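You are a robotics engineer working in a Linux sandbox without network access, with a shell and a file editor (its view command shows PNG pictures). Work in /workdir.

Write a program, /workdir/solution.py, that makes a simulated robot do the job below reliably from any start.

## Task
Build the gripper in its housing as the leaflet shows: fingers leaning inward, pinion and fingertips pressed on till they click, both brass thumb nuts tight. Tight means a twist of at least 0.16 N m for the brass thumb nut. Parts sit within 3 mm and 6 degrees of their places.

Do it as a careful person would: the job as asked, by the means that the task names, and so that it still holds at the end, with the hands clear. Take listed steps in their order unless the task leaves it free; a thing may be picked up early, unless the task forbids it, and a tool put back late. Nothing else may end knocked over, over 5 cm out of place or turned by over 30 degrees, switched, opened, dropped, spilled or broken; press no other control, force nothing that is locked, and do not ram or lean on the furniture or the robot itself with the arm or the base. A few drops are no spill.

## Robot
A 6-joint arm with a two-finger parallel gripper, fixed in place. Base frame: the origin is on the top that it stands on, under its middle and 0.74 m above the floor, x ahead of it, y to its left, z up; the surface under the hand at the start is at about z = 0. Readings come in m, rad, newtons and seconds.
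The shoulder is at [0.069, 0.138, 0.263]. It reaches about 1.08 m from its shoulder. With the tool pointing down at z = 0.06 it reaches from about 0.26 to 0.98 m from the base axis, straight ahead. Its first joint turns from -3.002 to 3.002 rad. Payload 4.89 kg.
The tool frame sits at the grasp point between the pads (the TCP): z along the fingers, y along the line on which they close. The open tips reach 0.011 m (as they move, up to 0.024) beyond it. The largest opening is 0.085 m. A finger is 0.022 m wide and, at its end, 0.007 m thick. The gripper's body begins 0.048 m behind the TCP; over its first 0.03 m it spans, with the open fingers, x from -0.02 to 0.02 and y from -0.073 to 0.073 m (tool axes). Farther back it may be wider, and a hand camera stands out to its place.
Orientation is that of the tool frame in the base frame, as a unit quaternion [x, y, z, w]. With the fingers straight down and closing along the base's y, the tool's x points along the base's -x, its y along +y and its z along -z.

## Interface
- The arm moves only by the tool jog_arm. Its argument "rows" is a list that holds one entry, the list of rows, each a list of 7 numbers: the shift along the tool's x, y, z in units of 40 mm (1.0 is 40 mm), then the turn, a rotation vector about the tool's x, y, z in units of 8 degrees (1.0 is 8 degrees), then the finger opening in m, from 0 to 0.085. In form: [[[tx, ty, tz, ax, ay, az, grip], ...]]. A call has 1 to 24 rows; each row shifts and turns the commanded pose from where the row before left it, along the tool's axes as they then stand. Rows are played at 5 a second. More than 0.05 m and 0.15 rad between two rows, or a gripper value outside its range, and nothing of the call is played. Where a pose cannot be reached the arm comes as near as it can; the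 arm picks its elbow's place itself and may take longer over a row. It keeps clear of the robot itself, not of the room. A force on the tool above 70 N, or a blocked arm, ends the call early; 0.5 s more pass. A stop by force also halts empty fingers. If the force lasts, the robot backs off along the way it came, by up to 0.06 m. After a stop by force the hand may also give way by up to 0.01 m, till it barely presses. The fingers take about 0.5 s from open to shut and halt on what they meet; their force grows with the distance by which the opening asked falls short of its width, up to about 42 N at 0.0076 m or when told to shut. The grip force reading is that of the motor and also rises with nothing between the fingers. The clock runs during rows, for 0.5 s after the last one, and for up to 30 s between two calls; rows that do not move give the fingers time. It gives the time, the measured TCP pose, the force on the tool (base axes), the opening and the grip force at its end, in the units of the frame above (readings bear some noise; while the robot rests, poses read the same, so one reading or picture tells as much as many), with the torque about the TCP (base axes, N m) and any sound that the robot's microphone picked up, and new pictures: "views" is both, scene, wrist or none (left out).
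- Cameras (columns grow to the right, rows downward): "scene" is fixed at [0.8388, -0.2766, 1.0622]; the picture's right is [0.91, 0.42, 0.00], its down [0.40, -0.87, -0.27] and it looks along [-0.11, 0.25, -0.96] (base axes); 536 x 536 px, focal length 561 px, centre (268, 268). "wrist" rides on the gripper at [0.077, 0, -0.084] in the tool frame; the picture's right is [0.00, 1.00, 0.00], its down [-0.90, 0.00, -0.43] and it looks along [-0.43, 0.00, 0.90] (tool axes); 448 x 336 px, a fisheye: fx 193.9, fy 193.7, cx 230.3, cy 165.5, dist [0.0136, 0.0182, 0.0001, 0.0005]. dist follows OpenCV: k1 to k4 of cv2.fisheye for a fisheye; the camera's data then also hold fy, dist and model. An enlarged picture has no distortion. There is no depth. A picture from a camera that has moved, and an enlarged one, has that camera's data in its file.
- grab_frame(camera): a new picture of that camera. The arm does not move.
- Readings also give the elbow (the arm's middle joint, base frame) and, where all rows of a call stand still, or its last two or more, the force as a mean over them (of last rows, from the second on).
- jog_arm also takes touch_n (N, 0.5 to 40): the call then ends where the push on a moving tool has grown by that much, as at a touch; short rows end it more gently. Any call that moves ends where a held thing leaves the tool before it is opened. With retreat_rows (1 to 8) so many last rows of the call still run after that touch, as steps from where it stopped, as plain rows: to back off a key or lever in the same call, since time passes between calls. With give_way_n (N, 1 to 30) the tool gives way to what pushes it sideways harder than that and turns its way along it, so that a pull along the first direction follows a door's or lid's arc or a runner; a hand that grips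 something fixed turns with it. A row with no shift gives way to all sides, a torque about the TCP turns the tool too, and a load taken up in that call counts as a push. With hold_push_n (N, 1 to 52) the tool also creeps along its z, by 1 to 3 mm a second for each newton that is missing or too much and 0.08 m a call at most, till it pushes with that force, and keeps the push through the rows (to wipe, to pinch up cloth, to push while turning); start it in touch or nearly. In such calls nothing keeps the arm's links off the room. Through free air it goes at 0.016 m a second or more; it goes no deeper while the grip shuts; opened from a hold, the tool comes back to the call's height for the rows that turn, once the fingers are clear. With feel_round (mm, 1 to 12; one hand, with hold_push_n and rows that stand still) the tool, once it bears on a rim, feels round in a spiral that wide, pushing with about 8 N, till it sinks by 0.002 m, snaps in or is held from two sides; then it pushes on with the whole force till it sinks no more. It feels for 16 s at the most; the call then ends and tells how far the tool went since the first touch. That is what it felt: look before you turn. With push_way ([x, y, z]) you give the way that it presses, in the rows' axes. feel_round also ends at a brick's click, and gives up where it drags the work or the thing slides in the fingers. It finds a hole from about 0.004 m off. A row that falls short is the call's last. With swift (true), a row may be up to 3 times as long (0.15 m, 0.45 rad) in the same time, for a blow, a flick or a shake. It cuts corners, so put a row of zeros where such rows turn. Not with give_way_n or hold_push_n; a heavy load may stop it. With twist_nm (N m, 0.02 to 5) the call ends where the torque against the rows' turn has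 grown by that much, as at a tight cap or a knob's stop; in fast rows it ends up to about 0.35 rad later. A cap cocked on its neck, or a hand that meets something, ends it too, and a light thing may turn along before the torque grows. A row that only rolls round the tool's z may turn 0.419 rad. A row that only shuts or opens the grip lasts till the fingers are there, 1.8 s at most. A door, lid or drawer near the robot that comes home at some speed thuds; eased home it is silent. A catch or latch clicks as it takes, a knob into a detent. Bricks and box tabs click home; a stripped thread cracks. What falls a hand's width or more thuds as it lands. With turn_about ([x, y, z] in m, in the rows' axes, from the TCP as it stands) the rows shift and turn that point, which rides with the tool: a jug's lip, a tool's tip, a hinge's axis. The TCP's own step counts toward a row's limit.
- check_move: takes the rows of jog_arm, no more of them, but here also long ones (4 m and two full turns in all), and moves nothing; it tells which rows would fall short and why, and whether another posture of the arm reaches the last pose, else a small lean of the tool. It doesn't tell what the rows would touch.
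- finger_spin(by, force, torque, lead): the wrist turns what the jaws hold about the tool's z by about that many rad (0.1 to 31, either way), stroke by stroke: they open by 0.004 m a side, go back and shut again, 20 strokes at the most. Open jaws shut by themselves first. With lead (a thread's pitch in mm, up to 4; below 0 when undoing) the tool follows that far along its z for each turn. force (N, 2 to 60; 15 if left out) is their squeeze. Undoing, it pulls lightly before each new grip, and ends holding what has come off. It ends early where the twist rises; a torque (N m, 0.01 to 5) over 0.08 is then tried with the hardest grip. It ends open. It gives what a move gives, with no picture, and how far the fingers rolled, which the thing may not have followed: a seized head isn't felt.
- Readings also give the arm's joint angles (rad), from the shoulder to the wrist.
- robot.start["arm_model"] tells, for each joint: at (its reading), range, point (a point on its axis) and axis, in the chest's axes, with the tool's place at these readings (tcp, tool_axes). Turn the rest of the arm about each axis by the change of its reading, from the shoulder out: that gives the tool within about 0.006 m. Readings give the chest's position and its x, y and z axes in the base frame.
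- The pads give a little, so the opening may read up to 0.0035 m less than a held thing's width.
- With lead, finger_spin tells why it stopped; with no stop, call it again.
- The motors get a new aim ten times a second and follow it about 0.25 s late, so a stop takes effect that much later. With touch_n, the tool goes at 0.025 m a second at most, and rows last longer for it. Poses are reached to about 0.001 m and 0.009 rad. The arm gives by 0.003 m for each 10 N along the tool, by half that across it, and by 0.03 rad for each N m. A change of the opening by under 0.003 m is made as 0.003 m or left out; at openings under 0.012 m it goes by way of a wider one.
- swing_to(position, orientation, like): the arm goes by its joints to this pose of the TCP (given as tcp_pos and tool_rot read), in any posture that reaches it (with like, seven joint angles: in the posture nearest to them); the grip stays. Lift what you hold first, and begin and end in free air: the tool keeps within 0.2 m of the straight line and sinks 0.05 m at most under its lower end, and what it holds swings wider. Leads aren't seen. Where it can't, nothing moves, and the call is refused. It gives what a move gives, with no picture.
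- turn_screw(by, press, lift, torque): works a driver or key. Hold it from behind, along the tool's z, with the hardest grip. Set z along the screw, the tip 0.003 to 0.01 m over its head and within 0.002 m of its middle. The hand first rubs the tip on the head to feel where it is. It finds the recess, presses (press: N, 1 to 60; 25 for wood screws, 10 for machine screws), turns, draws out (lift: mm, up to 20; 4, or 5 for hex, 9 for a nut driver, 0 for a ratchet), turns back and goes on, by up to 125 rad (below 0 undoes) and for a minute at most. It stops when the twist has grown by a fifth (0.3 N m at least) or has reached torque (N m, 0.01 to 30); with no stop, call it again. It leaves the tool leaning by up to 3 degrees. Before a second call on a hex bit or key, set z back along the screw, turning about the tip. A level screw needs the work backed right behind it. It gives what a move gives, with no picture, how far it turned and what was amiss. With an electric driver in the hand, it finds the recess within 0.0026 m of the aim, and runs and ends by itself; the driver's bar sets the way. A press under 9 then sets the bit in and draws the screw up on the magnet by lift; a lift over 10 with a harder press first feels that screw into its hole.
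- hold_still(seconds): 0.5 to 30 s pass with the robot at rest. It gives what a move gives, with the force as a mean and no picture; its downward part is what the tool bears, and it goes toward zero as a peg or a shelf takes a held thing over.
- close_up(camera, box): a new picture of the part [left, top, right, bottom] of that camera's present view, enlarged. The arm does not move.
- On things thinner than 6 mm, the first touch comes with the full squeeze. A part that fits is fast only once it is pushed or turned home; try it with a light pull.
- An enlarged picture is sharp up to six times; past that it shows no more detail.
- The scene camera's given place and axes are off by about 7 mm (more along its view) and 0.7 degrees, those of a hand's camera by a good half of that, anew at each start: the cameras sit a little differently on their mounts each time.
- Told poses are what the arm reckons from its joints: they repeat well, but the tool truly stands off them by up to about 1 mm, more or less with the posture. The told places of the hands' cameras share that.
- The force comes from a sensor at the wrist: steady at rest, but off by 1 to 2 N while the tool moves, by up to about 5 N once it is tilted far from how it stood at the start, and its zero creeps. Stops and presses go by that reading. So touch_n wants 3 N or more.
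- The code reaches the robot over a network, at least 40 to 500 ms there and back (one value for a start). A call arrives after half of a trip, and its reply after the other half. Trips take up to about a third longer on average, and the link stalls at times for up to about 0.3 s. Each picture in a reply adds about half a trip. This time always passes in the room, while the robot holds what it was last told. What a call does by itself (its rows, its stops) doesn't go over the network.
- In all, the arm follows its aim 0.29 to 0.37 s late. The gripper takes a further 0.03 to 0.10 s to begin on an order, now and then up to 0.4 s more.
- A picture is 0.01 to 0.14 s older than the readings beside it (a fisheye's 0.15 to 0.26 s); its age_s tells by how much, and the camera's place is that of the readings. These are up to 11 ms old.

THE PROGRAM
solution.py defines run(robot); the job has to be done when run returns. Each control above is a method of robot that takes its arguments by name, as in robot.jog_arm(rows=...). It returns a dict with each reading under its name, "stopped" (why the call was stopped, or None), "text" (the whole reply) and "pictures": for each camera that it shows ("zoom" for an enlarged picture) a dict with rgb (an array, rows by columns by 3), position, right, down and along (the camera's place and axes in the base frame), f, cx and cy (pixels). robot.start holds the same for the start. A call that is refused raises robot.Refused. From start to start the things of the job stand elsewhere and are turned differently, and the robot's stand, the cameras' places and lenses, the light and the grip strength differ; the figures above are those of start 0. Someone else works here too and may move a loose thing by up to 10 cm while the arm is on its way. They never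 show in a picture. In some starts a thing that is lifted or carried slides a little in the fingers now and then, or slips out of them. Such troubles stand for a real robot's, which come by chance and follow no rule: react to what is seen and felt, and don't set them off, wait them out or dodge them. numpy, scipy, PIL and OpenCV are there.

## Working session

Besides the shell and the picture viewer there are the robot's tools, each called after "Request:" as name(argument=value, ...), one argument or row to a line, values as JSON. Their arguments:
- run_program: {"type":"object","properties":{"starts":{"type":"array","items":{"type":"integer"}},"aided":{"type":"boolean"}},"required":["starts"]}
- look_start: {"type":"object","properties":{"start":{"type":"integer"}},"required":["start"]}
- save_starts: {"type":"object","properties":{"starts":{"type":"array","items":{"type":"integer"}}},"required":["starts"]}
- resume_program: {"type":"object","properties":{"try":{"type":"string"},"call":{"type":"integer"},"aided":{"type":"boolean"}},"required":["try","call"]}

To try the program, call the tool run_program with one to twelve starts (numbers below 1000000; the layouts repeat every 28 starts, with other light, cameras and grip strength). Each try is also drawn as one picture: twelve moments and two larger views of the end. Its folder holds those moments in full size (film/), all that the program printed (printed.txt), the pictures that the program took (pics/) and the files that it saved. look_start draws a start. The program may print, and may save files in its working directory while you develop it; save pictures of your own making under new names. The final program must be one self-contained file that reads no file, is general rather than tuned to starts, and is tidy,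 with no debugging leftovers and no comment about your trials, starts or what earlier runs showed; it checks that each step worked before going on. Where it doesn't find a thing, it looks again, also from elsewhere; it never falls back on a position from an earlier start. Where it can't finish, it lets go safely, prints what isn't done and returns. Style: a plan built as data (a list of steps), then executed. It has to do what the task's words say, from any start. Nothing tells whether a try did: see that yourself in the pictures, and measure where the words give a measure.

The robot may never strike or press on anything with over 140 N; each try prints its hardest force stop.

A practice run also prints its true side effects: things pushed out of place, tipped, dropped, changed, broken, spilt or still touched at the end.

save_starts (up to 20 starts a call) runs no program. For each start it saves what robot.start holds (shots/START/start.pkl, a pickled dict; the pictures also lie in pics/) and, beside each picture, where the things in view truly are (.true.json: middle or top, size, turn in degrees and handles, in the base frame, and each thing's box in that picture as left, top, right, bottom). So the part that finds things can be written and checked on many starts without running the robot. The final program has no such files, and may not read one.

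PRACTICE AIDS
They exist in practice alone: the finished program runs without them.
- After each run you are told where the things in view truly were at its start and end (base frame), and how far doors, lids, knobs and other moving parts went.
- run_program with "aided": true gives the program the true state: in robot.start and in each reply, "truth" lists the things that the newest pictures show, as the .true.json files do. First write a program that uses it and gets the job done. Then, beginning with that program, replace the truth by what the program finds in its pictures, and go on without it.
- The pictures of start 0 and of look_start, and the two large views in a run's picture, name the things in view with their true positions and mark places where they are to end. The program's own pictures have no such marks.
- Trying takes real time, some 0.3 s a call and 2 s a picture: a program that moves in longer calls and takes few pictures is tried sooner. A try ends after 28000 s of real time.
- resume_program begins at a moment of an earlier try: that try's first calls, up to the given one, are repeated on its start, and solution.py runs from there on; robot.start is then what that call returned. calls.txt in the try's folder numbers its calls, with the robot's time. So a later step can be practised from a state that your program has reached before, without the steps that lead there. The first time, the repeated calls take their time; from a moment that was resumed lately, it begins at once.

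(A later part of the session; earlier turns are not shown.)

```bash
cd /workdir && cat src/00_head.py src/10_shapes.py src/20_kinds.py
```

```text
"""Builds the rack-and-pinion gripper of the leaflet in its housing.

Every part is known as a shape. The shapes are fitted to the edges in the
pictures: on the table, in the fingers and once put in. The job is a list of
steps (PLAN); each step fetches a part, puts it in and checks the result.
Lengths are in metres, except in the shape tables, which are in millimetres.
"""
from contextlib import contextmanager, suppress
from copy import copy
from dataclasses import dataclass, replace
from functools import cached_property, lru_cache, partial
from itertools import batched, compress, groupby, islice, product

import cv2
import numpy as np
from numpy.lib.stride_tricks import sliding_window_view
from numpy.linalg import inv, norm
from scipy.spatial import ConvexHull, KDTree
from scipy.spatial.transform import Rotation

MM = 0.001
DEG = np.pi / 180
EX, EY, EZ = np.eye(3)


class Trouble(Exception):
    """Something did not go as it should."""


# ---------------------------------------------------------------- frames

def frame(shift=(0, 0, 0), turn=(0, 0, 0)):
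    """A pose as a 4 x 4 matrix, from a shift and a rotation vector."""
    pose = np.eye(4)
    pose[:3, :3] = cv2.Rodrigues(np.array(turn, float))[0]
    pose[:3, 3] = shift
    return pose


def axes_frame(x, y, z, origin):
    pose = np.eye(4)
    pose[:3] = np.column_stack([x, y, z, origin])
    return pose


def spin(angle):
    return frame(turn=(0, 0, angle))


def raised(pose, height):
    return frame((0, 0, height)) @ pose


def apply(pose, points):
    return np.asarray(points) @ pose[:3, :3].T + pose[:3, 3]


def turn_of(pose):
    return Rotation.from_matrix(pose[:3, :3]).as_rotvec()


def unit(vector):
    return vector / (norm(vector, axis=-1, keepdims=True) + 1e-12)


def cross(a, b):
    return np.array([a[1] * b[2] - a[2] * b[1], a[2] * b[0] - a[0] * b[2], a[0] * b[1] - a[1] * b[0]])


def swing(start, end):
    """The shortest rotation vector that takes one direction to another."""
    axis = cross(start, end)
    angle = np.arctan2(norm(axis), start @ end)
    return angle * (unit(axis) if norm(axis) > 1e-9 else EY)


def apart(a, b):
    """The distance and the angle between two poses."""
    return norm(a[:3, 3] - b[:3, 3]), norm(turn_of(inv(a) @ b))


def part_way(start, end, share):
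    step = inv(start) @ end
    return start @ frame(share * step[:3, 3], share * turn_of(step))


def nudged(pose, pivot, change):
    """The pose shifted by change[:3] and turned by change[3:] about the pivot."""
    return frame(pivot + change[:3], change[3:6]) @ frame(-pivot) @ pose


# ---------------------------------------------------------------- shapes

def rect(x0, x1, y0, y1, z):
    return [(x0, y0, z), (x1, y0, z), (x1, y1, z), (x0, y1, z)]


def box(x0, x1, y0, y1, z0, z1):
    return rect(x0, x1, y0, y1, z0) + rect(x0, x1, y0, y1, z1)


def ring(radius, z, y=0.0, sides=20):
    angles = np.arange(sides) * 2 * np.pi / sides
    return [(radius * np.cos(a), y + radius * np.sin(a), z) for a in angles]


def rod(radius, z0, z1, y=0.0, sides=20):
    return ring(radius, z0, y, sides) + ring(radius, z1, y, sides)


def rounded(corners, radius):
    """The solid that balls of this radius span when set at the corners."""
    ball = unit(np.array([p for p in product((-1, 0, 1), repeat=3) if any(p)], float))
    return (np.array(corners, float)[:, None] + radius * ball).reshape(-1, 3)


def loop(points, normal):
    """Lines round the points, drawn on a face with this normal."""
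    return [(a, b, normal) for a, b in zip(points, points[1:] + points[:1])]


def belt(x0, x1, y0, y1, z):
    """Lines round the four sides of a box."""
    sides = zip(loop(rect(x0, x1, y0, y1, z), None), (-EY, EX, EY, -EX))
    return [(a, b, normal) for (a, b, _), normal in sides]


class Solid:
    """A union of convex pieces, each given by its corners in millimetres."""

    def __init__(self, pieces):
        self.hulls = [ConvexHull(np.array(piece, float) * MM) for piece in pieces]
        planes = [np.unique(hull.equations.round(7), axis=0) for hull in self.hulls]
        self.planes = np.vstack(planes)
        self.first_plane = np.cumsum([0] + [len(p) for p in planes[:-1]])
        self.pieces = [hull.points[hull.vertices] for hull in self.hulls]
        self.corners = np.vstack(self.pieces)
        self.middle = (self.corners.min(0) + self.corners.max(0)) / 2
        self.radius = norm(self.corners - self.middle, axis=1).max()

    def distance(self, points):
        """How far the points lie outside (a lower bound); below zero inside."""
        heights = self.planes[:, :3] @ points.T + self.planes[:, 3:]
        return np.min([piece.max(0) for piece in np.split(heights, self.first_plane[1:])], axis=0)

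    def hides(self, eye, points, margin=-0.15 * MM):
        """Whether the solid, grown by the margin, lies between the eye and each point."""
        rays = points - eye
        hidden = norm(np.cross(unit(rays), self.middle - eye), axis=1) < self.radius + abs(margin)
        if hidden.any():
            rate = rays[hidden] @ self.planes[:, :3].T
            rate[abs(rate) < 1e-12] = 1e-12
            crossing = (margin - self.planes[:, :3] @ eye - self.planes[:, 3]) / rate
            enter = np.maximum.reduceat(np.where(rate < 0, crossing, 0), self.first_plane, axis=1)
            leave = np.minimum.reduceat(np.where(rate > 0, crossing, 1), self.first_plane, axis=1)
            hidden[hidden] = (np.maximum(enter, 0) < np.minimum(leave, 1)).any(1)
        return hidden


class Shape(Solid):
    """A solid with lines drawn on it.

    It keeps points along its edges, to be matched with pictures, and points
    on its skin, to read its colour and to keep the hand clear of it.
    """

    def __init__(self, pieces, lines=(), spacing=0.8):
        super().__init__(pieces)
        self.mass_centre = np.average([piece.mean(0) for piece in self.pieces], 0,
                                      [hull.volume for hull in self.hulls])
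        self._sample_edges(lines, spacing * MM)
        self._sample_skin(4 * spacing * MM)

    def _sample_edges(self, lines, spacing):
        edges = [(np.array(a) * MM, np.array(b) * MM, n, n) for a, b, n in lines]
        for hull in self.hulls:
            normals = hull.equations[:, :3]
            for (face, corner), other in np.ndenumerate(hull.neighbors):
                if face < other and normals[face] @ normals[other] < 0.9999:
                    ends = hull.points[np.delete(hull.simplices[face], corner)]
                    edges.append((*ends, normals[face], normals[other]))
        samples = []
        for a, b, left, right in edges:
            count = round(norm(b - a) / spacing)
            samples += [(a + (b - a) * (i + 0.5) / count, unit(b - a), left, right)
                        for i in range(count)]
        points, along, left, right = np.array(samples, float).transpose(1, 0, 2)
        bend = (left * right).sum(1)
        drawn = bend > 0.9999
        outer = np.ones(len(points), bool)
        for own, other in ((left, right), (right, left)):
            onto_face = unit(own * bend[:, None] - other)
            outer &= self.distance(points + 0.1 * MM * (own + onto_face)) > 0
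        keep = outer | drawn
        self.points, self.along = points[keep], along[keep]
        self.left, self.right = left[keep], right[keep]
        self.sharp = (drawn | (bend < 0.65))[keep]

    def _sample_skin(self, spacing):
        random = np.random.default_rng(0)
        points, normals = [], []
        for hull in self.hulls:
            faces = hull.points[hull.simplices]
            areas = norm(np.cross(faces[:, 1] - faces[:, 0], faces[:, 2] - faces[:, 0]), axis=1)
            chosen = random.choice(len(faces), int(hull.area / spacing ** 2) + 1, p=areas / areas.sum())
            weights = random.dirichlet(np.ones(3), len(chosen))
            points.append(np.einsum("nk,nkd->nd", weights, faces[chosen]))
            normals.append(hull.equations[chosen, :3])
        points, normals = np.vstack(points), np.vstack(normals)
        outer = self.distance(points + 0.1 * MM * normals) > 0
        self.skin, self.skin_normals = points[outer], normals[outer]
        outline = np.vstack([self.corners, self.points])
        _, distinct = np.unique(np.round(outline / spacing), axis=0, return_index=True)
        self.cloud = np.vstack([self.skin, outline[distinct]])

    def edges_seen(self, eye, most=2000):
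        """The indices of the edge points that show from this eye (in the shape's frame)."""
        rays = unit(eye - self.points)
        left, right = (rays * self.left).sum(1), (rays * self.right).sum(1)
        end_on = abs((rays * self.along).sum(1)) > 0.88
        facing = np.flatnonzero(((left * right < 0) | (self.sharp & (np.maximum(left, right) > 0.15))) & ~end_on)
        facing = facing[::len(facing) // most + 1]
        return facing[~self.hides(eye, self.points[facing])]

    def skin_seen(self, eye):
        facing = self.skin[(unit(eye - self.skin) * self.skin_normals).sum(1) > 0.2]
        return facing[~self.hides(eye, facing)]


def pads_shape():
    """The robot's own two pads when wide open, in the tool frame; each has a dark layer on its inner side."""
    outline = [(7 + 4 * np.cos(a), 7 + 4 * np.sin(a)) for a in np.linspace(0, np.pi / 2, 5)] + [(11, -26.6)]
    pieces = [[(i * x, s * y, z) for x, z in outline for i in (1, -1) for y in (42.75, 49.25)] for s in (1, -1)]
    return Shape(pieces, [((11, y, -26.6), (11, y, 7), EX) for y in (44.05, -44.05)], spacing=0.5)


def housing_shape():
    """Origin on the table under the pinion's axis; the servo's pocket lies toward +x."""
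    pieces = [box(-46.1, -10.4, -10.3, 10.3, 27.3, 46.7), box(30.4, 46.1, -10.3, 10.3, 27.3, 46.7),
              box(-10.4, 30.4, -10.3, 10.3, 27.3, 32.2), rod(45.3, 0, 6, sides=36)]
    for s in (1, -1):
        pieces += [box(-75.9, 75.9, s * 31.8, s * 34.9, 27.3, 80.1),
                   box(-75.9, 75.9, s * 16.6, s * 31.8, 27.3, 70.3),
                   box(s * 46.1, s * 75.9, -16.6, 16.6, 27.3, 70.3),
                   box(-46.1, 46.1, s * 10.3, s * 16.6, 27.3, 46.7),
                   box(-13.8, 13.8, s * 34.9, s * 56.8, 63.1, 80.1),
                   rod(3, 80.1, 90.6, s * 46, 12) + ring(2.1, 92.6, s * 46, 12)]
    return Shape(pieces, spacing=1.2)


def servo_shape():
    outline = (-9.9, 29.9, -9.8, 9.8)
    pieces = [box(*outline, 0, 35.7), rod(3, 37.9, 42.6) + ring(2.25, 44)]
    return Shape(pieces, belt(*outline, 10) + belt(*outline, 26.4))


def pinion_shape():
    """Eighteen teeth, with a gap on the x axis and so a tooth on the y axis."""
    flank = ((15.1, 1.75), (18.1, 1.3), (19.85, 0.53))
    tooth = [(x, s * y, z) for x, y in flank for s in (1, -1) for z in (0, 9)]
    teeth = [apply(spin((10 + 20 * i) * DEG), tooth) for i in range(18)]
    return Shape([rod(15.6, 0, 9, sides=36)] + teeth, loop(ring(3.3, 9), EZ) + loop(ring(3.3, 0), -EZ))


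def rack_shape():
    """Origin under the post; the toothed bar runs along +x."""
    pieces = [box(-8, 75, -30.9, -20.5, 0, 8.1), box(-8, 8, -20.5, 10, 0, 8.1),
              box(-6, 6, -5, 5, 8.1, 30.1) + rect(-4.9, 4.9, -3.9, 3.9, 32.2)]
    flank = ((2.27, -20.5), (0.72, -16.2))
    for x in 12.15 + 2 * np.pi * np.arange(10):
        pieces.append([(x + s * half, y, z) for half, y in flank for s in (1, -1) for z in (0, 8.1)])
    return Shape(pieces)


def cover_shape():
    corner = [(15.8 + 10.1 * np.cos(a), 46.8 + 10.1 * np.sin(a)) for a in np.linspace(0, np.pi / 2, 5)]
    plate = [(i * x, j * y, z) for x, y in corner for i in (1, -1) for j in (1, -1) for z in (0, 5)]
    holes = [line for y in (46, -46) for z, normal in ((5, EZ), (0, -EZ))
             for line in loop(ring(3.75, z, y), normal)]
    return Shape([plate, box(-12.7, 12.7, -7.8, 7.8, 5, 17.1)], holes)


def nut_shape():
    bore = loop(ring(3.3, 13.1), EZ) + loop(ring(3.3, 0), -EZ)
    return Shape([rod(10.85, 4, 13.1, sides=32), ring(8, 0, sides=32) + ring(10, 4, sides=32)],
                 bore + loop(ring(10, 4), -EZ))


def finger_shape():
    """Origin at the mouth of the socket; the finger leans toward +x."""
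    foot, knee = (rect(-9.15, 9.15, -8.35, 8.35, z) for z in (1.2, 26))
    head = rect(2.7, 17.1, -8.35, 8.35, 55) + [(17.1, -8.35, 44.5), (17.1, 8.35, 44.5)]
    pieces = [rounded(foot + knee, 1.2), rounded(knee + head, 1.2),
              box(6.1, 14.1, -5, 5, 56.2, 63.2) + rect(7.1, 13.1, -4, 4, 64.1)]
    return Shape(pieces, loop(rect(-6.4, 6.4, -5.4, 5.4, 0), -EZ))


def tip_shape():
    """Origin at the mouth of the socket; both x faces are ribbed."""
    ribs = [((s * 8.25, -6.5, z), (s * 8.25, 6.5, z), s * EX) for s in (1, -1) for z in (12.5, 16, 19.5)]
    pieces = [box(-7.7, 7.7, -9.2, 9.2, 0, 8.8), rounded(box(-6.6, 6.6, -7.9, 7.9, 10.5, 21.3), 1.6)]
    return Shape(pieces, loop(rect(-4.6, 4.6, -5.5, 5.5, 0), -EZ) + ribs)


def leaflet_shape():
    """Origin at the middle of its lower edge; it leans back toward +y, with a ruled frame on its face."""
    up = unit(np.array([0, 134, 265.0]))
    rules = [((-201, v), (201, v)) for v in (7, 93.5, 180, 266)]
    rules += [((u, 7 if u % 201 == 0 else 93.5), (u, 266)) for u in (-201, -100.5, 0, 100.5, 201)]
    lines = [(*(u * EX + v * up for u, v in rule), np.cross(EX, up)) for rule in rules]
    return Shape([rect(-210, 210, 0, 1, 0) + rect(-210, 210, 134, 135, 265)], lines, spacing=3)


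@dataclass(eq=False)
class Kind:
    """A kind of part: its shape and colour, and where it can be gripped."""

    name: str
    shape: Shape
    colour: str
    grips: list = ()        # for putting it in: (centre in mm, closing axis, width in mm)
    spare_grips: list = ()  # more of them, only for moving it to a better place
    fold: int = 1           # it looks the same this many times in a turn about its z
    usual: int = 1          # it comes in one of its first so many rests
    two_faced: bool = False  # upside down it looks the same, but does not fit
    brass_top: float = 99   # the height in mm above which it is of brass

    def __post_init__(self):
        self.twins = [spin(2 * np.pi * i / self.fold) for i in range(self.fold)]
        self.hull = ConvexHull(self.shape.corners)
        self.outmost = self.hull.points[self.hull.vertices]
        self.rests = [self.on_table(frame())]   # the poses in which it can lie on the table, upright first
        for down in np.unique(self.hull.equations[:, :3].round(4), axis=0):
            rest = self.on_table(frame(turn=swing(unit(down), -EZ)))
            if self.is_steady(rest) and not any(self.lies_like(rest, other) for other in self.rests):
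                self.rests.append(rest)

    @cached_property
    def leanings(self):
        """Poses about the part's middle with every side up, some 18 degrees apart; its rests come first."""
        poses = [frame(turn=turn_of(rest)) for rest in self.rests]
        for i in range(500):
            height = 1 - (i + 0.5) / 250
            pose = frame(turn=np.arccos(height) * EY) @ spin(2.39996 * i)
            if not any(self.lies_like(pose, other, 16 * DEG) for other in poses):
                poses.append(pose)
        return [pose @ frame(-self.shape.middle) for pose in poses]

    def on_table(self, pose):
        """The part turned as in the pose, touching the table, with its middle over the origin."""
        return frame(-np.r_[apply(pose, self.shape.middle)[:2], apply(pose, self.outmost)[:, 2].min()]) @ pose

    def is_steady(self, pose):
        corners, weight = apply(pose, self.outmost) / MM, apply(pose, self.shape.mass_centre) / MM
        base = cv2.convexHull(corners[corners[:, 2] < 0.15, :2].astype(np.float32))
        return cv2.pointPolygonTest(base, weight[:2].tolist(), True) > 0.06 * weight[2]

    def lies_like(self, pose, other, within=10 * DEG):
        return (pose @ self.twins)[:, 2, :3].dot(other[2, :3]).max() > np.cos(within)

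    @lru_cache(maxsize=None)
    def tips_into(self, up):
        """For a part let go with this direction of its own up: the rest that it surely takes, and its new up."""
        ups = (np.array(self.rests)[:, None] @ self.twins)[..., 2, :3]
        rest, twin = np.unravel_index((ups @ up).argmax(), ups.shape[:2])
        way = unit(np.linspace(ups[rest, twin], up + 0.15 * unit(up - ups[rest, twin]), 6))
        heights = (way @ (self.shape.mass_centre - self.outmost).T).max(1)
        return (rest, ups[rest, twin]) if np.diff(heights).min() > -0.05 * MM else None


@dataclass(eq=False)
class Thing:
    kind: Kind
    pose: np.ndarray
    support: float = 1.0

    @property
    def body(self):
        return self.kind.shape, self.pose

    @property
    def middle(self):
        return apply(self.pose, self.kind.shape.middle)

    @property
    def upright(self):
        return self.kind.lies_like(self.pose, self.kind.rests[0], 2 * DEG)

    def suppose_facing(self, way):
        """Where the looks do not tell, take the part's upper face to point this way."""
        if self.kind.two_faced and self.pose[:3, 2] @ way < 0:
            self.pose = self.pose @ frame(2 * self.kind.shape.middle, np.pi * EX)


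def by_corners(centre, length, width, axes=(EX, EY)):
    """The two grips across the corners of a block of this length and width along two axes."""
    return [(centre, unit(axes[1] + side * axes[0]), (length + width) / np.sqrt(2)) for side in (1, -1)]


HOUSING = Kind("housing", housing_shape(), "dark")
LEAFLET = Kind("leaflet", leaflet_shape(), "grey")
SERVO = Kind("servo", servo_shape(), "dark", [((10, 0, 31), EX, 40)],
             [((10, 0, 27), EY, 20), ((10, 0, 18), EY, 20), ((10, 0, 18), EX, 40), *by_corners((10, 0, 27), 40, 20)],
             brass_top=38)
PINION = Kind("pinion", pinion_shape(), "yellow", [((0, 0, 4.5), EX, 39.2)],
              [((x, 0, 4.5), EZ, 9) for x in (10, -10)], 18, two_faced=True)
RACK = Kind("rack", rack_shape(), "grey", [((0, 0, 19), EX, 12), ((0, 0, 19), EY, 10)],
            [((45, -23.5, 4), EY, 14.7), ((0, 2, 4), EX, 16), ((0, -10.5, 4), EY, 41), ((45, -25, 4), EZ, 8.1),
             *by_corners((0, 0, 19), 12, 10)])
COVER = Kind("cover plate", cover_shape(), "grey", [((0, 0, 11), EY, 15.6), ((0, 0, 11), EX, 25)],
             [*by_corners((0, 0, 11), 25, 15.6), *(((0, y, 2.4), EX, 51.6) for y in (0, 35, -35))], 2)
NUT = Kind("thumb nut", nut_shape(), "brass", [((0, 0, 10), EX, 21.7)],
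           [((0, 0, 7.5), EX, 21.7), ((0, 0, 6.5), EZ, 13.1)], 32)
FINGER = Kind("finger", finger_shape(), "orange", [((7, 0, 44), EY, 19.2)],
              [((2, 0, 28), EY, 19.2), *(((0, y, 14), EX, 20.4) for y in (0, 4, -4)), ((8, 0, 32), EZ, 64),
               ((10, 0, 59.5), EX, 8), ((10, 0, 59.5), EY, 10), *by_corners((10, 0, 59.5), 8, 10)])
TIP = Kind("fingertip", tip_shape(), "teal", [((0, 0, 14), EY, 19), ((0, 0, 14), EX, 16.4)],
           [((0, 0, 11.5), EZ, 23), *by_corners((0, 0, 11.5), 22, 18, (EZ, EY)),
            *by_corners((0, 0, 11.5), 22, 15, (EZ, EX)), *by_corners((0, 0, 14), 15.4, 18)], 2, usual=2)
ROLLER = Kind("roller of the next kit", Shape([rod(6.5, 0, 16)], loop(ring(3.3, 16), EZ)), "brass", fold=20)

# The bench, in the housing's frame: the wall behind it, and the room of the next kit and its leaflet.
WALL = 0.37
NEXT_KIT = Shape([box(405, 600, -180, 150, 0, 22)], spacing=4)
NEXT_LEAFLET = Shape([rect(390, 850, 150, 151, 0) + rect(390, 850, 284, 285, 265)], spacing=4)

# The robot's own stand, in the base frame.
STAND = Shape([box(-110, 175, -230, 130, 0, 105), np.add(rod(65, 100, 340), (60, 0, 0))], spacing=5)
```

```bash
cd /workdir && cat src/30_vision.py src/50_arm.py
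```

```text
# ---------------------------------------------------------------- pictures

VIVID = ("orange", "teal")  # nothing else near a part of such a colour is likely to have it


def camera_pose(picture):
    pose = axes_frame(picture["right"], picture["down"], picture["along"], picture["position"])
    return frame(pose[:3, 3], turn_of(pose))


def hidden(eye, points, bodies):
    """Which points lie behind one of the bodies (shape, pose)."""
    behind = np.zeros(len(points), bool)
    for shape, pose in bodies:
        back = inv(pose)
        behind |= shape.hides(apply(back, eye), apply(back, points), 0.5 * MM)
    return behind


class View:
    """An undistorted picture, its camera, and the bodies (shape, pose) that may be in the way."""

    def __init__(self, rgb, camera, focal, centre, blockers=()):
        self.rgb, self.camera, self.focal = rgb, camera, focal
        self.centre = np.array(centre, float) - 0.5
        self.eye = camera[:3, 3]
        self.blockers = list(blockers)
        self.smooth = cv2.GaussianBlur(rgb.astype(np.float32), (0, 0), 0.8)

    def pixels(self, points):
        local = (points - self.eye) @ self.camera[:3, :3]
        return self.centre + self.focal * local[..., :2] / np.maximum(local[..., 2:], 1e-3)

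    def point_at(self, pixel, height):
        """The point at this height that the pixel shows."""
        ray = self.camera[:3, :3] @ [*(pixel - self.centre), self.focal]
        return self.eye + ray * (height - self.eye[2]) / min(ray[2], -1e-3)

    def pixel_size(self, point):
        return (point - self.eye) @ self.camera[:3, 2] / self.focal

    def shows(self, points):
        """Which points are in the picture and not behind a blocker."""
        pixels = self.pixels(points)
        shown = ((pixels > 3) & (pixels < np.array(self.rgb.shape[1::-1]) - 4)).all(1)
        return shown & ~hidden(self.eye, points, self.blockers)

    def among(self, bodies):
        """The same picture, with more bodies that may be in the way."""
        view = copy(self)
        view.blockers = self.blockers + bodies
        return view

    def moved(self, shift):
        """The same picture, as if taken from a camera that is moved so."""
        return View(self.rgb, shift @ self.camera, self.focal, self.centre + 0.5, self.blockers)

    def outline(self, shape, pose, chosen):
        """The pixels of these edge points, and the edges' normals there."""
        pixels = self.pixels(apply(pose, shape.points[chosen]))
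        ahead = self.pixels(apply(pose, shape.points[chosen] + 0.1 * MM * shape.along[chosen]))
        return pixels, unit(ahead - pixels)[:, ::-1] * (1, -1)

    def read(self, pixels, image=None):
        pixels = np.asarray(pixels, np.float32).reshape(len(pixels), -1, 2)
        return cv2.remap(self.smooth if image is None else image, pixels, None,
                         cv2.INTER_LINEAR, borderMode=cv2.BORDER_REPLICATE)

    def find_edges(self, pixels, normals, reach):
        """How far along each normal the likeliest edge lies, and a weight for it."""
        steps = np.arange(-np.ceil(reach) - 2, np.ceil(reach) + 3)
        lines = pixels[:, None] + normals[:, None] * steps[:, None]
        along = normals[:, None, ::-1] * (1, -1)
        profile = sum(self.read(lines + along * side) for side in (-1.5, 0, 1.5)) / 3
        slope = norm(profile[:, 2:] - profile[:, :-2], axis=2) / 2
        before, here, after = slope[:, :-2], slope[:, 1:-1], slope[:, 2:]
        steps = steps[2:-2]
        merit = (here >= before) * (here >= after) * np.sqrt(here) * np.exp(-(steps / reach) ** 2)
        best = np.arange(len(pixels)), merit.argmax(1)
        curve = np.minimum(before[best] - 2 * here[best] + after[best], -1e-6)
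        offsets = steps[best[1]] + np.clip((before[best] - after[best]) / (2 * curve), -0.5, 0.5)
        return offsets, (merit[best] > 0) * np.clip((here[best] - 1.5) / 6, 0, 1)

    @cached_property
    def grain(self):
        """The edges' directions as complex numbers of doubled angle, up to 1 in size."""
        dx, dy = (cv2.Sobel(self.smooth, -1, *order, scale=1 / 8) for order in ((1, 0), (0, 1)))
        xx, xy, yy = (cv2.GaussianBlur((a * b).sum(2), (0, 0), 1)
                      for a, b in ((dx, dx), (dx, dy), (dy, dy)))
        return (xx - yy + 2j * xy) / (xx + yy + 4 * np.median(xx + yy) + 25)

    def overhead(self, point, half_width, step):
        """The surroundings of a point, as if the camera looked straight down."""
        size = 2 * int(half_width / step) + 1
        focal = (self.eye[2] - point[2]) / step
        camera = axes_frame(EX, -EY, -EZ, self.eye)
        grid = np.mgrid[:size, :size].transpose(2, 1, 0) - size // 2
        places = point + step * grid @ np.array([EX, -EY])
        blur = 0.4 * step / self.pixel_size(point)
        rgb = self.read(self.pixels(places), cv2.GaussianBlur(self.rgb, (0, 0), blur))
        return View(rgb, camera, focal, size / 2 - (point - self.eye)[:2] * (1, -1) / step)

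    @cached_property
    def colours(self):
        """For each colour of the parts, which pixels may be of it."""
        hue, depth, light = cv2.cvtColor(self.smooth, cv2.COLOR_RGB2HSV).transpose(2, 0, 1)
        hue = (hue + 20) % 360 - 20
        ground = np.percentile(light, 70)
        vivid = (depth > 0.4) & (light > 25)
        yellow = ((depth > 0.3) | ((depth > 0.1) & (light > 235))) & (light > 25) & (hue > 31) & (hue < 70)
        glare = light > max(235, (ground + 255) / 2)
        black = (light < 0.65 * ground) & (depth < 0.55)
        return {"orange": vivid & (hue > 9) & (hue < 31),
                "yellow": yellow,
                "brass": yellow | glare,
                "teal": vivid & (hue > 150) & (hue < 195),
                "black": black,
                "dark": black | (vivid & (hue < 9)),
                "grey": (depth < 0.33) & (light > 0.3 * ground)}

    def cover_mask(self, bodies, margin):
        """The pixels that the bodies cover, grown by so many pixels."""
        mask = np.zeros(self.rgb.shape[:2], np.uint8)
        for shape, pose in bodies:
            for piece in shape.pieces:
                pixels = np.clip(self.pixels(apply(pose, piece)), -5000, 5000)
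                cv2.fillConvexPoly(mask, cv2.convexHull(pixels.round().astype(np.int32)), 1)
        return cv2.dilate(mask, np.ones((2 * margin + 1,) * 2, np.uint8)) > 0


def edges_in(view, shape, pose):
    chosen = shape.edges_seen(apply(inv(pose), view.eye))
    return chosen[view.shows(apply(pose, shape.points[chosen]))]


def fit_edges(shape, views, place, spread, reach, rounds=8):
    """Find the numbers x for which the shape at place(x, view) lies on the views' edges.

    Each number is expected within its spread of zero; reach is how far off
    the edges may be at first.
    """
    spread = np.array(spread, float)
    x = np.zeros(len(spread))
    for reach in np.geomspace(reach, 0.4 * MM, rounds):
        slopes, misses, weights, scales = [], [], [], []
        for view in views:
            pose = place(x * spread, view)
            chosen = edges_in(view, shape, pose)
            if len(chosen) < 10:
                continue
            pixels, normals = view.outline(shape, pose, chosen)
            span = max(2.0, reach / view.pixel_size(apply(pose, shape.middle)))
            miss, weight = view.find_edges(pixels, normals, span)
            moved = [view.pixels(apply(place((x + 0.01 * step) * spread, view), shape.points[chosen]))
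                     for step in np.eye(len(x))]
            slopes.append(((np.array(moved) - pixels) * normals).sum(2).T / 0.01)
            misses.append(miss)
            weights.append(0.2 * weight)
            scales.append(np.full(len(miss), span / 3))
        if not slopes:
            break
        slope, miss, weight, scale = map(np.concatenate, (slopes, misses, weights, scales))
        change = np.zeros(len(x))
        for _ in range(5):
            trusted = slope.T * weight / (1 + ((slope @ change - miss) / scale) ** 2) ** 2
            change = np.linalg.solve(trusted @ slope + np.eye(len(x)), trusted @ miss - x)
        x += change
    return x * spread


def fit_pose(shape, views, pose, spread, reach, axes=np.eye(4), swell=0.1 * MM):
    """The pose, refined; the spread holds three shifts and three turns in the given axes.

    The shape may seem larger or smaller by about the swell, so that its size tells little of its distance.
    """
    pivot, basis = apply(pose, shape.middle), axes[:3, :3]

    def place(x, _):
        grown = frame(-x[6] * shape.middle) @ np.diag([1 + x[6]] * 3 + [1])
        return nudged(pose, pivot, np.r_[basis @ x[:3], basis @ x[3:6]]) @ grown

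    x = fit_edges(shape, views, place, (*spread, swell / shape.radius), reach)
    return place(np.r_[x[:6], 0], None)


def counter_grain(pixels, normals, blur):
    """The conjugate of the grain that these edges would give in a picture with this much blur."""
    tree = KDTree(pixels)
    pairs = tree.sparse_distance_matrix(tree, 2.5 * blur, output_type="ndarray")
    weights = np.exp(-0.5 * (pairs["v"] / blur) ** 2)
    sums = np.zeros(len(pixels), np.complex64)
    np.add.at(sums, pairs["i"], (weights * (normals @ (1, -1j))[pairs["j"]] ** 2).astype(np.complex64))
    return sums / np.bincount(pairs["i"], weights).astype(np.float32)


def support(view, shape, pose):
    """The share of a shape's edges that the picture bears out."""
    facing = shape.edges_seen(apply(inv(pose), view.eye), 900)
    chosen = facing[view.shows(apply(pose, shape.points[facing]))]
    if len(chosen) < 20:
        return 0.0
    pixels, normals = view.outline(shape, pose, chosen)
    slack = max(0.8, 0.3 * MM / view.pixel_size(apply(pose, shape.middle)))
    miss, weight = view.find_edges(pixels, normals, 2 * slack)
    columns, rows = pixels.round().astype(int).T
    wanted = counter_grain(pixels, normals, 1.6)
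    aligned = (abs(np.angle(view.grain[rows, columns] * wanted)) < 50 * DEG) | (abs(wanted) < 0.3)
    on_edge = (abs(miss) < slack) & (weight > 0) & aligned
    return on_edge.mean() * min(1.0, len(chosen) / len(facing) / 0.4)


def silhouette_match(view, thing):
    """How far a part's silhouette and the patch of its colour are the same, from 0 to 1."""
    near = view.cover_mask([thing.body], int(4 * MM / view.pixel_size(thing.middle)) + 1)
    covered, coloured = view.cover_mask([thing.body], 0), view.colours[thing.kind.colour] & near
    return (covered & coloured).sum() / max(1, (covered | coloured).sum())


def likeness(view, kind, pose):
    """How well edges and colours bear out a part on the table, from 0 to 1."""
    skin = kind.shape.skin_seen(apply(inv(pose), view.eye))
    skin = skin[view.shows(apply(pose, skin))]
    columns, rows = view.pixels(apply(pose, skin)).round().astype(int).T
    coloured = view.colours[kind.colour][rows, columns].sum() / max(1, len(rows))
    top = view.colours["brass"][rows, columns][skin[:, 2] > kind.brass_top * MM]
    share = min(1.0, coloured / 0.7) * (0.6 if top.size and not top.any() else 1)
    if kind.colour in VIVID:
        margin = int(1.5 * MM / view.pixel_size(pose[:3, 3])) + 1
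        fringe = view.cover_mask([(kind.shape, pose)], 2 * margin) & ~view.cover_mask([(kind.shape, pose)], margin)
        share *= max(0.6, 1 - 1.5 * (view.colours[kind.colour] & fringe).sum() / max(1, fringe.sum()))
    return share * support(view, kind.shape, pose)


ON_TABLE = (10 * MM, 10 * MM, 0.05 * MM, 1e-5, 1e-5, 10 * DEG)


class Grain:
    """The grain round a point as seen from above, for trying a shape at all shifts up to some radius."""

    def __init__(self, view, shape, middle, radius, step):
        self.shape, self.shifts = shape, int(radius / step) + 1
        slant = norm(middle - view.eye) / (view.eye[2] - middle[2])
        self.top = view.overhead(middle, radius + 1.15 * slant * shape.radius + 3 * step, step)
        self.windows = sliding_window_view(self.top.grain.astype(np.complex64), (2 * self.shifts + 1,) * 2)
        self.blur = 1.6 * max(1, view.pixel_size(middle) / step)

    def scores(self, pose, most):
        """How well so many of the shape's edge points go with the grain, for each shift in rows and columns."""
        chosen = self.shape.edges_seen(apply(inv(pose), self.top.eye), most)
        pixels, normals = self.top.outline(self.shape, pose, chosen)
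        columns, rows = np.clip(pixels.round().astype(int) - self.shifts, 0, len(self.windows) - 1).T
        wanted = counter_grain(pixels, normals, self.blur)
        return np.tensordot(wanted, self.windows[rows, columns], 1).real / abs(wanted).sum()


def guesses_for(view, kind, rest, near, radius, sweep):
    """The poses of this rest, within the radius of a point, that go best with the picture's grain."""
    shape = kind.shape
    step = (shape.radius + 0.022) / 65
    grain = Grain(view, shape, near + apply(rest, shape.middle)[2] * EZ, radius, step)
    fold = kind.fold if abs(rest[2, 2]) > 0.99 else 1
    half = min(sweep, np.pi / fold)
    found = []
    for yaw in np.linspace(-half, half, int(half * shape.radius / step / 1.25) + 2)[:-1]:
        pose = frame(near, yaw * EZ) @ rest
        scores = grain.scores(pose, 170 + 30 * fold)
        row, column = np.subtract(np.unravel_index(scores.argmax(), scores.shape), grain.shifts)
        found.append((scores.max(), frame((step * column, -step * row, 0)) @ pose))
    least = max(0.12, 0.75 * max(score for score, _ in found))
    peaks = [(score, pose) for i, (score, pose) in enumerate(found)
             if score >= max(least, found[i - 1][0], found[(i + 1) % len(found)][0])]
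    peaks.sort(key=lambda peak: -peak[0])
    return [fit_pose(shape, [view], pose, ON_TABLE, 2.5 * step) for _, pose in peaks[:4]]


def match(view, kind, near, radius, rests, sweep=np.pi, thorough=False):
    """The likeliest part of this kind on the table within the radius of a point; odd rests count for less.

    A thorough match, for a close picture, also tries the best poses a little shifted and a quarter turned.
    """
    def judged(pose):
        usual = any(kind.lies_like(pose, rest) for rest in kind.rests[:kind.usual])
        thing = Thing(kind, pose, likeness(view, kind, pose) * (1 if usual else 0.9))
        silhouette = silhouette_match(view, thing) if thorough and kind.colour in VIVID else 1
        # A pose that accounts for more edges is the likelier one.
        merits[thing] = thing.support * len(edges_in(view, kind.shape, pose)) ** 0.2 * silhouette ** 2
        return thing

    merits = {}
    by_rest = [[judged(pose) for pose in guesses_for(view, kind, rest, near, radius, sweep)] for rest in rests]
    if thorough:
        leaders = sorted((max(things, key=merits.get) for things in by_rest if things), key=merits.get)
        rivals = [*product(sorted(merits, key=merits.get)[-4:], [0]), *product(leaders[-4:], [np.pi / 2])]
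        for (rival, turn), x, y in product(rivals, *[(-1.2 * MM, 0, 1.2 * MM)] * 2):
            pose = nudged(rival.pose, rival.middle, (x, y, 0, 0, 0, turn))
            judged(fit_pose(kind.shape, [view], pose, ON_TABLE, 1.2 * MM))
    return max(merits, key=merits.get, default=Thing(kind, frame(near), 0.0))


def places_of_colour(views, kind, points):
    """Those of the points that lie amid the part's colour in the pictures."""
    shares = []
    for view in views:
        width = int(kind.shape.radius / view.pixel_size(points.mean(0))) + 1
        coloured = cv2.blur(view.colours[kind.colour].astype(np.float32), (width, width))
        columns, rows = np.clip(view.pixels(points), 0, len(coloured) - 1).astype(int).T
        shares.append(coloured[rows, columns])
    share = np.mean(shares, 0)
    return points[share >= 0.6 * min(share.max(), 0.6)]


def guesses_askew(views, kind, near, reach):
    """The poses, any way up and with the middle within reach (x, y, z) of a point, that go best with the grain."""
    shape = kind.shape
    step = shape.radius / 22
    grid = np.stack(np.meshgrid(*(np.arange(-far, far, 1.2 * step) for far in reach)), -1).reshape(-1, 3)
    points = places_of_colour(views, kind, near + grid)
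    near, grains, lookups = points.mean(0), [], []
    for view in views:
        rays, to_near = points - view.eye, near - view.eye
        shifts = rays[:, :2] * to_near[2] / rays[:, 2:] - to_near[:2]
        grains.append(Grain(view, shape, near, abs(shifts).max(), step))
        lookups.append(tuple((shifts[:, ::-1] * (-1, 1) / step).round().astype(int).T + grains[-1].shifts))
    found = []
    for leaning, yaw in product(kind.leanings, np.arange(0, 360, 9) * DEG):
        pose = frame(near, yaw * EZ) @ leaning
        scores = sum(grain.scores(pose, 110)[lookup] for grain, lookup in zip(grains, lookups))
        found.append((scores.max(), frame(points[scores.argmax()], yaw * EZ) @ leaning))
    poses = []
    for _, pose in sorted(found, key=lambda guess: -guess[0]):
        if not any(are_alike(kind, pose, other) for other in poses):
            poses.append(pose)
        if len(poses) == 30:
            return poses
    return poses


def are_alike(kind, pose, other):
    turns = np.einsum("nij,ij->n", (pose @ kind.twins)[:, :3, :3], other[:3, :3])
    near = norm(apply(pose, kind.shape.middle) - apply(other, kind.shape.middle)) < kind.shape.radius / 4
    return near and turns.max() > 1 + 2 * np.cos(14 * DEG)


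def match_askew(views, kind, poses, misfit):
    """The likeliest part in several pictures, refined from these poses; misfit tells how far one is from resting."""
    shape = kind.shape
    spread = (*[0.2 * shape.radius] * 3, *[10 * DEG] * 3)

    def refined(pose, reach):
        pose = fit_pose(shape, views, pose, spread, reach * shape.radius)
        doubt = np.interp(misfit(Thing(kind, pose)), (1.5 * MM, 5 * MM), (1, 0.5))
        return Thing(kind, pose, doubt * np.mean([likeness(view, kind, pose) for view in views]))

    things = [refined(pose, 0.12) for pose in poses]
    for _ in range(2):
        things.sort(key=lambda thing: -thing.support)
        things += [refined(nudged(rival.pose, rival.middle, np.r_[0, 0, 0, 6 * DEG * turn]), 0.06)
                   for rival in things[:3] for turn in (*np.eye(3), *-np.eye(3))]
    return max(things, key=lambda thing: thing.support)


def clusters(evidence, width, least, most=12):
    """The pixels round which the evidence is thickest, in windows of this width."""
    evidence = evidence.astype(np.float32)
    width = max(3, int(width))
    for _ in range(most):
        density = cv2.blur(evidence, (width, width), borderType=cv2.BORDER_CONSTANT)
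        if density.max() < least:
            return
        row, column = np.unravel_index(density.argmax(), density.shape)
        top, left = max(0, row - width // 2), max(0, column - width // 2)
        window = evidence[top:row + width // 2 + 1, left:column + width // 2 + 1]
        yield np.argwhere(window).mean(0)[::-1] + (left, top)
        window[:] = 0


def spots_for(view, kind, table):
    """Points on the table that may hold such a part: its colour, near edges of several directions."""
    scale = view.pixel_size(view.point_at(view.centre, table))
    window = (int(0.016 / scale) | 1,) * 2
    free = ~view.cover_mask(view.blockers, 4)
    grain = view.grain * (abs(view.grain) > 0.35) * free
    channels = cv2.blur(np.dstack([abs(grain), grain.real, grain.imag]), window)
    busy = (channels[..., 0] - norm(channels[..., 1:], axis=2) > 0.06).astype(np.uint8)
    evidence = view.colours[kind.colour] & free & (cv2.dilate(busy, np.ones(window)) > 0)
    height = kind.shape.middle[2]
    for pixel in clusters(evidence, 2 * kind.shape.radius / scale, 0.08):
        yield view.point_at(pixel, table + height) - height * EZ


def find_housing(view):
    """The likeliest housing among the dark things on a light ground."""
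    width = 0.11 / view.pixel_size(view.point_at(view.centre, 0))
    light = view.smooth.max(2)
    ground = cv2.morphologyEx(light, cv2.MORPH_CLOSE, np.ones((int(width),) * 2, np.uint8))
    spots = (view.point_at(pixel, 0.06) * (1, 1, 0) for pixel in clusters(light < 0.65 * ground, width, 0.3, 6))
    return max((match(view, HOUSING, spot, 0.04, HOUSING.rests[:1]) for spot in spots),
               key=lambda thing: thing.support, default=Thing(HOUSING, frame(), 0.0))


def find_leaflet(view, housing):
    """The likeliest leaflet behind a housing in this pose."""
    facing = spin(turn_of(housing)[2]) @ LEAFLET.rests[0]
    return match(view, LEAFLET, apply(housing, (0, 0.24, 0)), 0.1, [facing], 25 * DEG)


def fit_housing_and_mount(views, housing, mount_error, turn_spread):
    """The housing's pose and the error of the camera's mount, refined from pictures taken all round it."""
    pivot = apply(housing, HOUSING.shape.middle)

    def place(x, view):
        return view.camera @ inv(view.camera @ mount_error @ frame(x[6:9], x[9:])) @ nudged(housing, pivot, x[:6])

    spread = (5 * MM, 5 * MM, 0.3 * MM, 0.03 * DEG, 0.03 * DEG, 2 * DEG, *[4 * MM] * 3, *[turn_spread] * 3)
    x = fit_edges(HOUSING.shape, views, place, spread, 8 * MM, 14)
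    if np.median([support(view, HOUSING.shape, place(x, view)) for view in views]) < 0.4:
        raise Trouble("the pictures of the housing do not agree")
    return nudged(housing, pivot, x[:6]), mount_error @ frame(x[6:9], x[9:])


def fit_mount(views, mount):
    """The camera's pose in the tool frame, refined from pictures of the open pads."""
    pads = pads_shape()
    views = [View(view.rgb, mount, view.focal, view.centre + 0.5) for view in views]
    pose = fit_pose(pads, views, np.eye(4), (*[2 * MM] * 3, *[DEG] * 3), 2.5 * MM, swell=0)
    return inv(pose) @ mount if any(support(view, pads, pose) > 0.5 for view in views) else mount


# ---------------------------------------------------------------- the arm and its cameras

class Arm:
    """Moves the tool, works the fingers and takes pictures.

    `aim` is the pose that the arm was told, `tool` the pose that it has.
    """

    def __init__(self, robot):
        self.robot = robot
        self.lens = robot.start["pictures"]["wrist"]
        self.opening = min(WIDEST, robot.start["finger_gap"])
        self.note(robot.start)
        self.aim = self.tool
        self.told_mount = inv(self.tool) @ camera_pose(self.lens)
        self.mount_error = np.eye(4)
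        self.pictures = 1
        self.clicked = False

    @property
    def mount(self):
        return self.told_mount @ self.mount_error

    def note(self, reply):
        self.tool = frame(reply["tcp_pos"], Rotation.from_quat(reply["tool_rot"]).as_rotvec())
        self.gap = reply["finger_gap"]

    def call(self, control, **arguments):
        try:
            reply = getattr(self.robot, control)(**arguments)
        except self.robot.Refused as refusal:
            raise Trouble(f"{control} was refused: {refusal}") from None
        self.note(reply)
        self.clicked |= any(sound in str(reply.get("heard")) for sound in ("snap", "click"))
        return reply

    def follow(self, poses, rest=0, **guards):
        """Aim at the poses in turn and rest for some rows; tells why it stopped early or short, if it did."""
        aims = [self.aim, *poses, *rest * (poses[-1:] or [self.aim])]
        for first in range(0, len(aims) - 1, 24):
            leg = aims[first:first + 25]
            steps = [inv(a) @ b for a, b in zip(leg, leg[1:])]
            rows = [np.r_[step[:3, 3] / 0.04, turn_of(step) / (8 * DEG), self.opening].tolist() for step in steps]
            stopped = self.call("jog_arm", rows=[rows], **guards)["stopped"]
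            distance, angle = apart(leg[-1], self.tool)
            if poses and (distance > 8 * MM or angle > 4 * DEG):
                stopped = stopped or "it fell short"
            self.aim = self.tool if stopped or distance > 2.5 * MM or angle > 1.2 * DEG else leg[-1]
            if stopped:
                return stopped
        return None

    def move(self, *tools, rest=0, step=0.035, **guards):
        """Go straight through some poses nearby, allowing for how far the tool stands off its aim."""
        aims = [self.aim, *(tool @ inv(self.tool) @ self.aim for tool in tools)]
        return self.follow([pose for a, b in zip(aims, aims[1:]) for pose in line(a, b, step)], rest, **guards)

    def rise(self, height, **options):
        return self.move(raised(self.tool, height), **options)

    def set_fingers(self, opening):
        self.opening = float(np.clip(opening, 0, WIDEST))
        self.follow([], rest=3)

    def scene_view(self):
        picture = self.robot.grab_frame(camera="scene")["pictures"]["scene"]
        return View(picture["rgb"], camera_pose(picture), picture["f"], (picture["cx"], picture["cy"]))

    def wrist_view(self, point, radius):
        """An enlarged picture of the ball round a point, from where the hand stands."""
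        lens, size = self.lens, np.array(self.lens["rgb"].shape[1::-1])
        local = apply(inv(self.tool @ self.mount), point)
        off_axis = np.arctan2(norm(local[:2]), local[2])
        bent = off_axis * np.polyval([*lens["dist"][::-1], 1], off_axis ** 2)
        half = np.clip(lens["f"] * np.arctan(radius / norm(local)), size[0] / 12, size[1] / 2.4)
        centre = np.clip((lens["cx"], lens["cy"]) + lens["f"] * bent * unit(local[:2]), half, size - half)
        window = np.r_[centre - half, centre + half].round().astype(int).tolist()
        picture = self.robot.close_up(camera="wrist", box=window)["pictures"]["zoom"]
        self.steady_by(camera_pose(picture))
        return View(picture["rgb"], self.tool @ self.mount, picture["f"], (picture["cx"], picture["cy"]),
                    [(hand_solid(round(self.gap / MM), camera=False), self.tool)])

    def steady_by(self, camera):
        """The camera's told place is steadier than the tool's, so take the tool's from it."""
        self.pictures += 1
        self.told_mount = part_way(self.told_mount, inv(self.tool) @ camera, 1 / self.pictures)
        self.tool = camera @ inv(self.told_mount)
```

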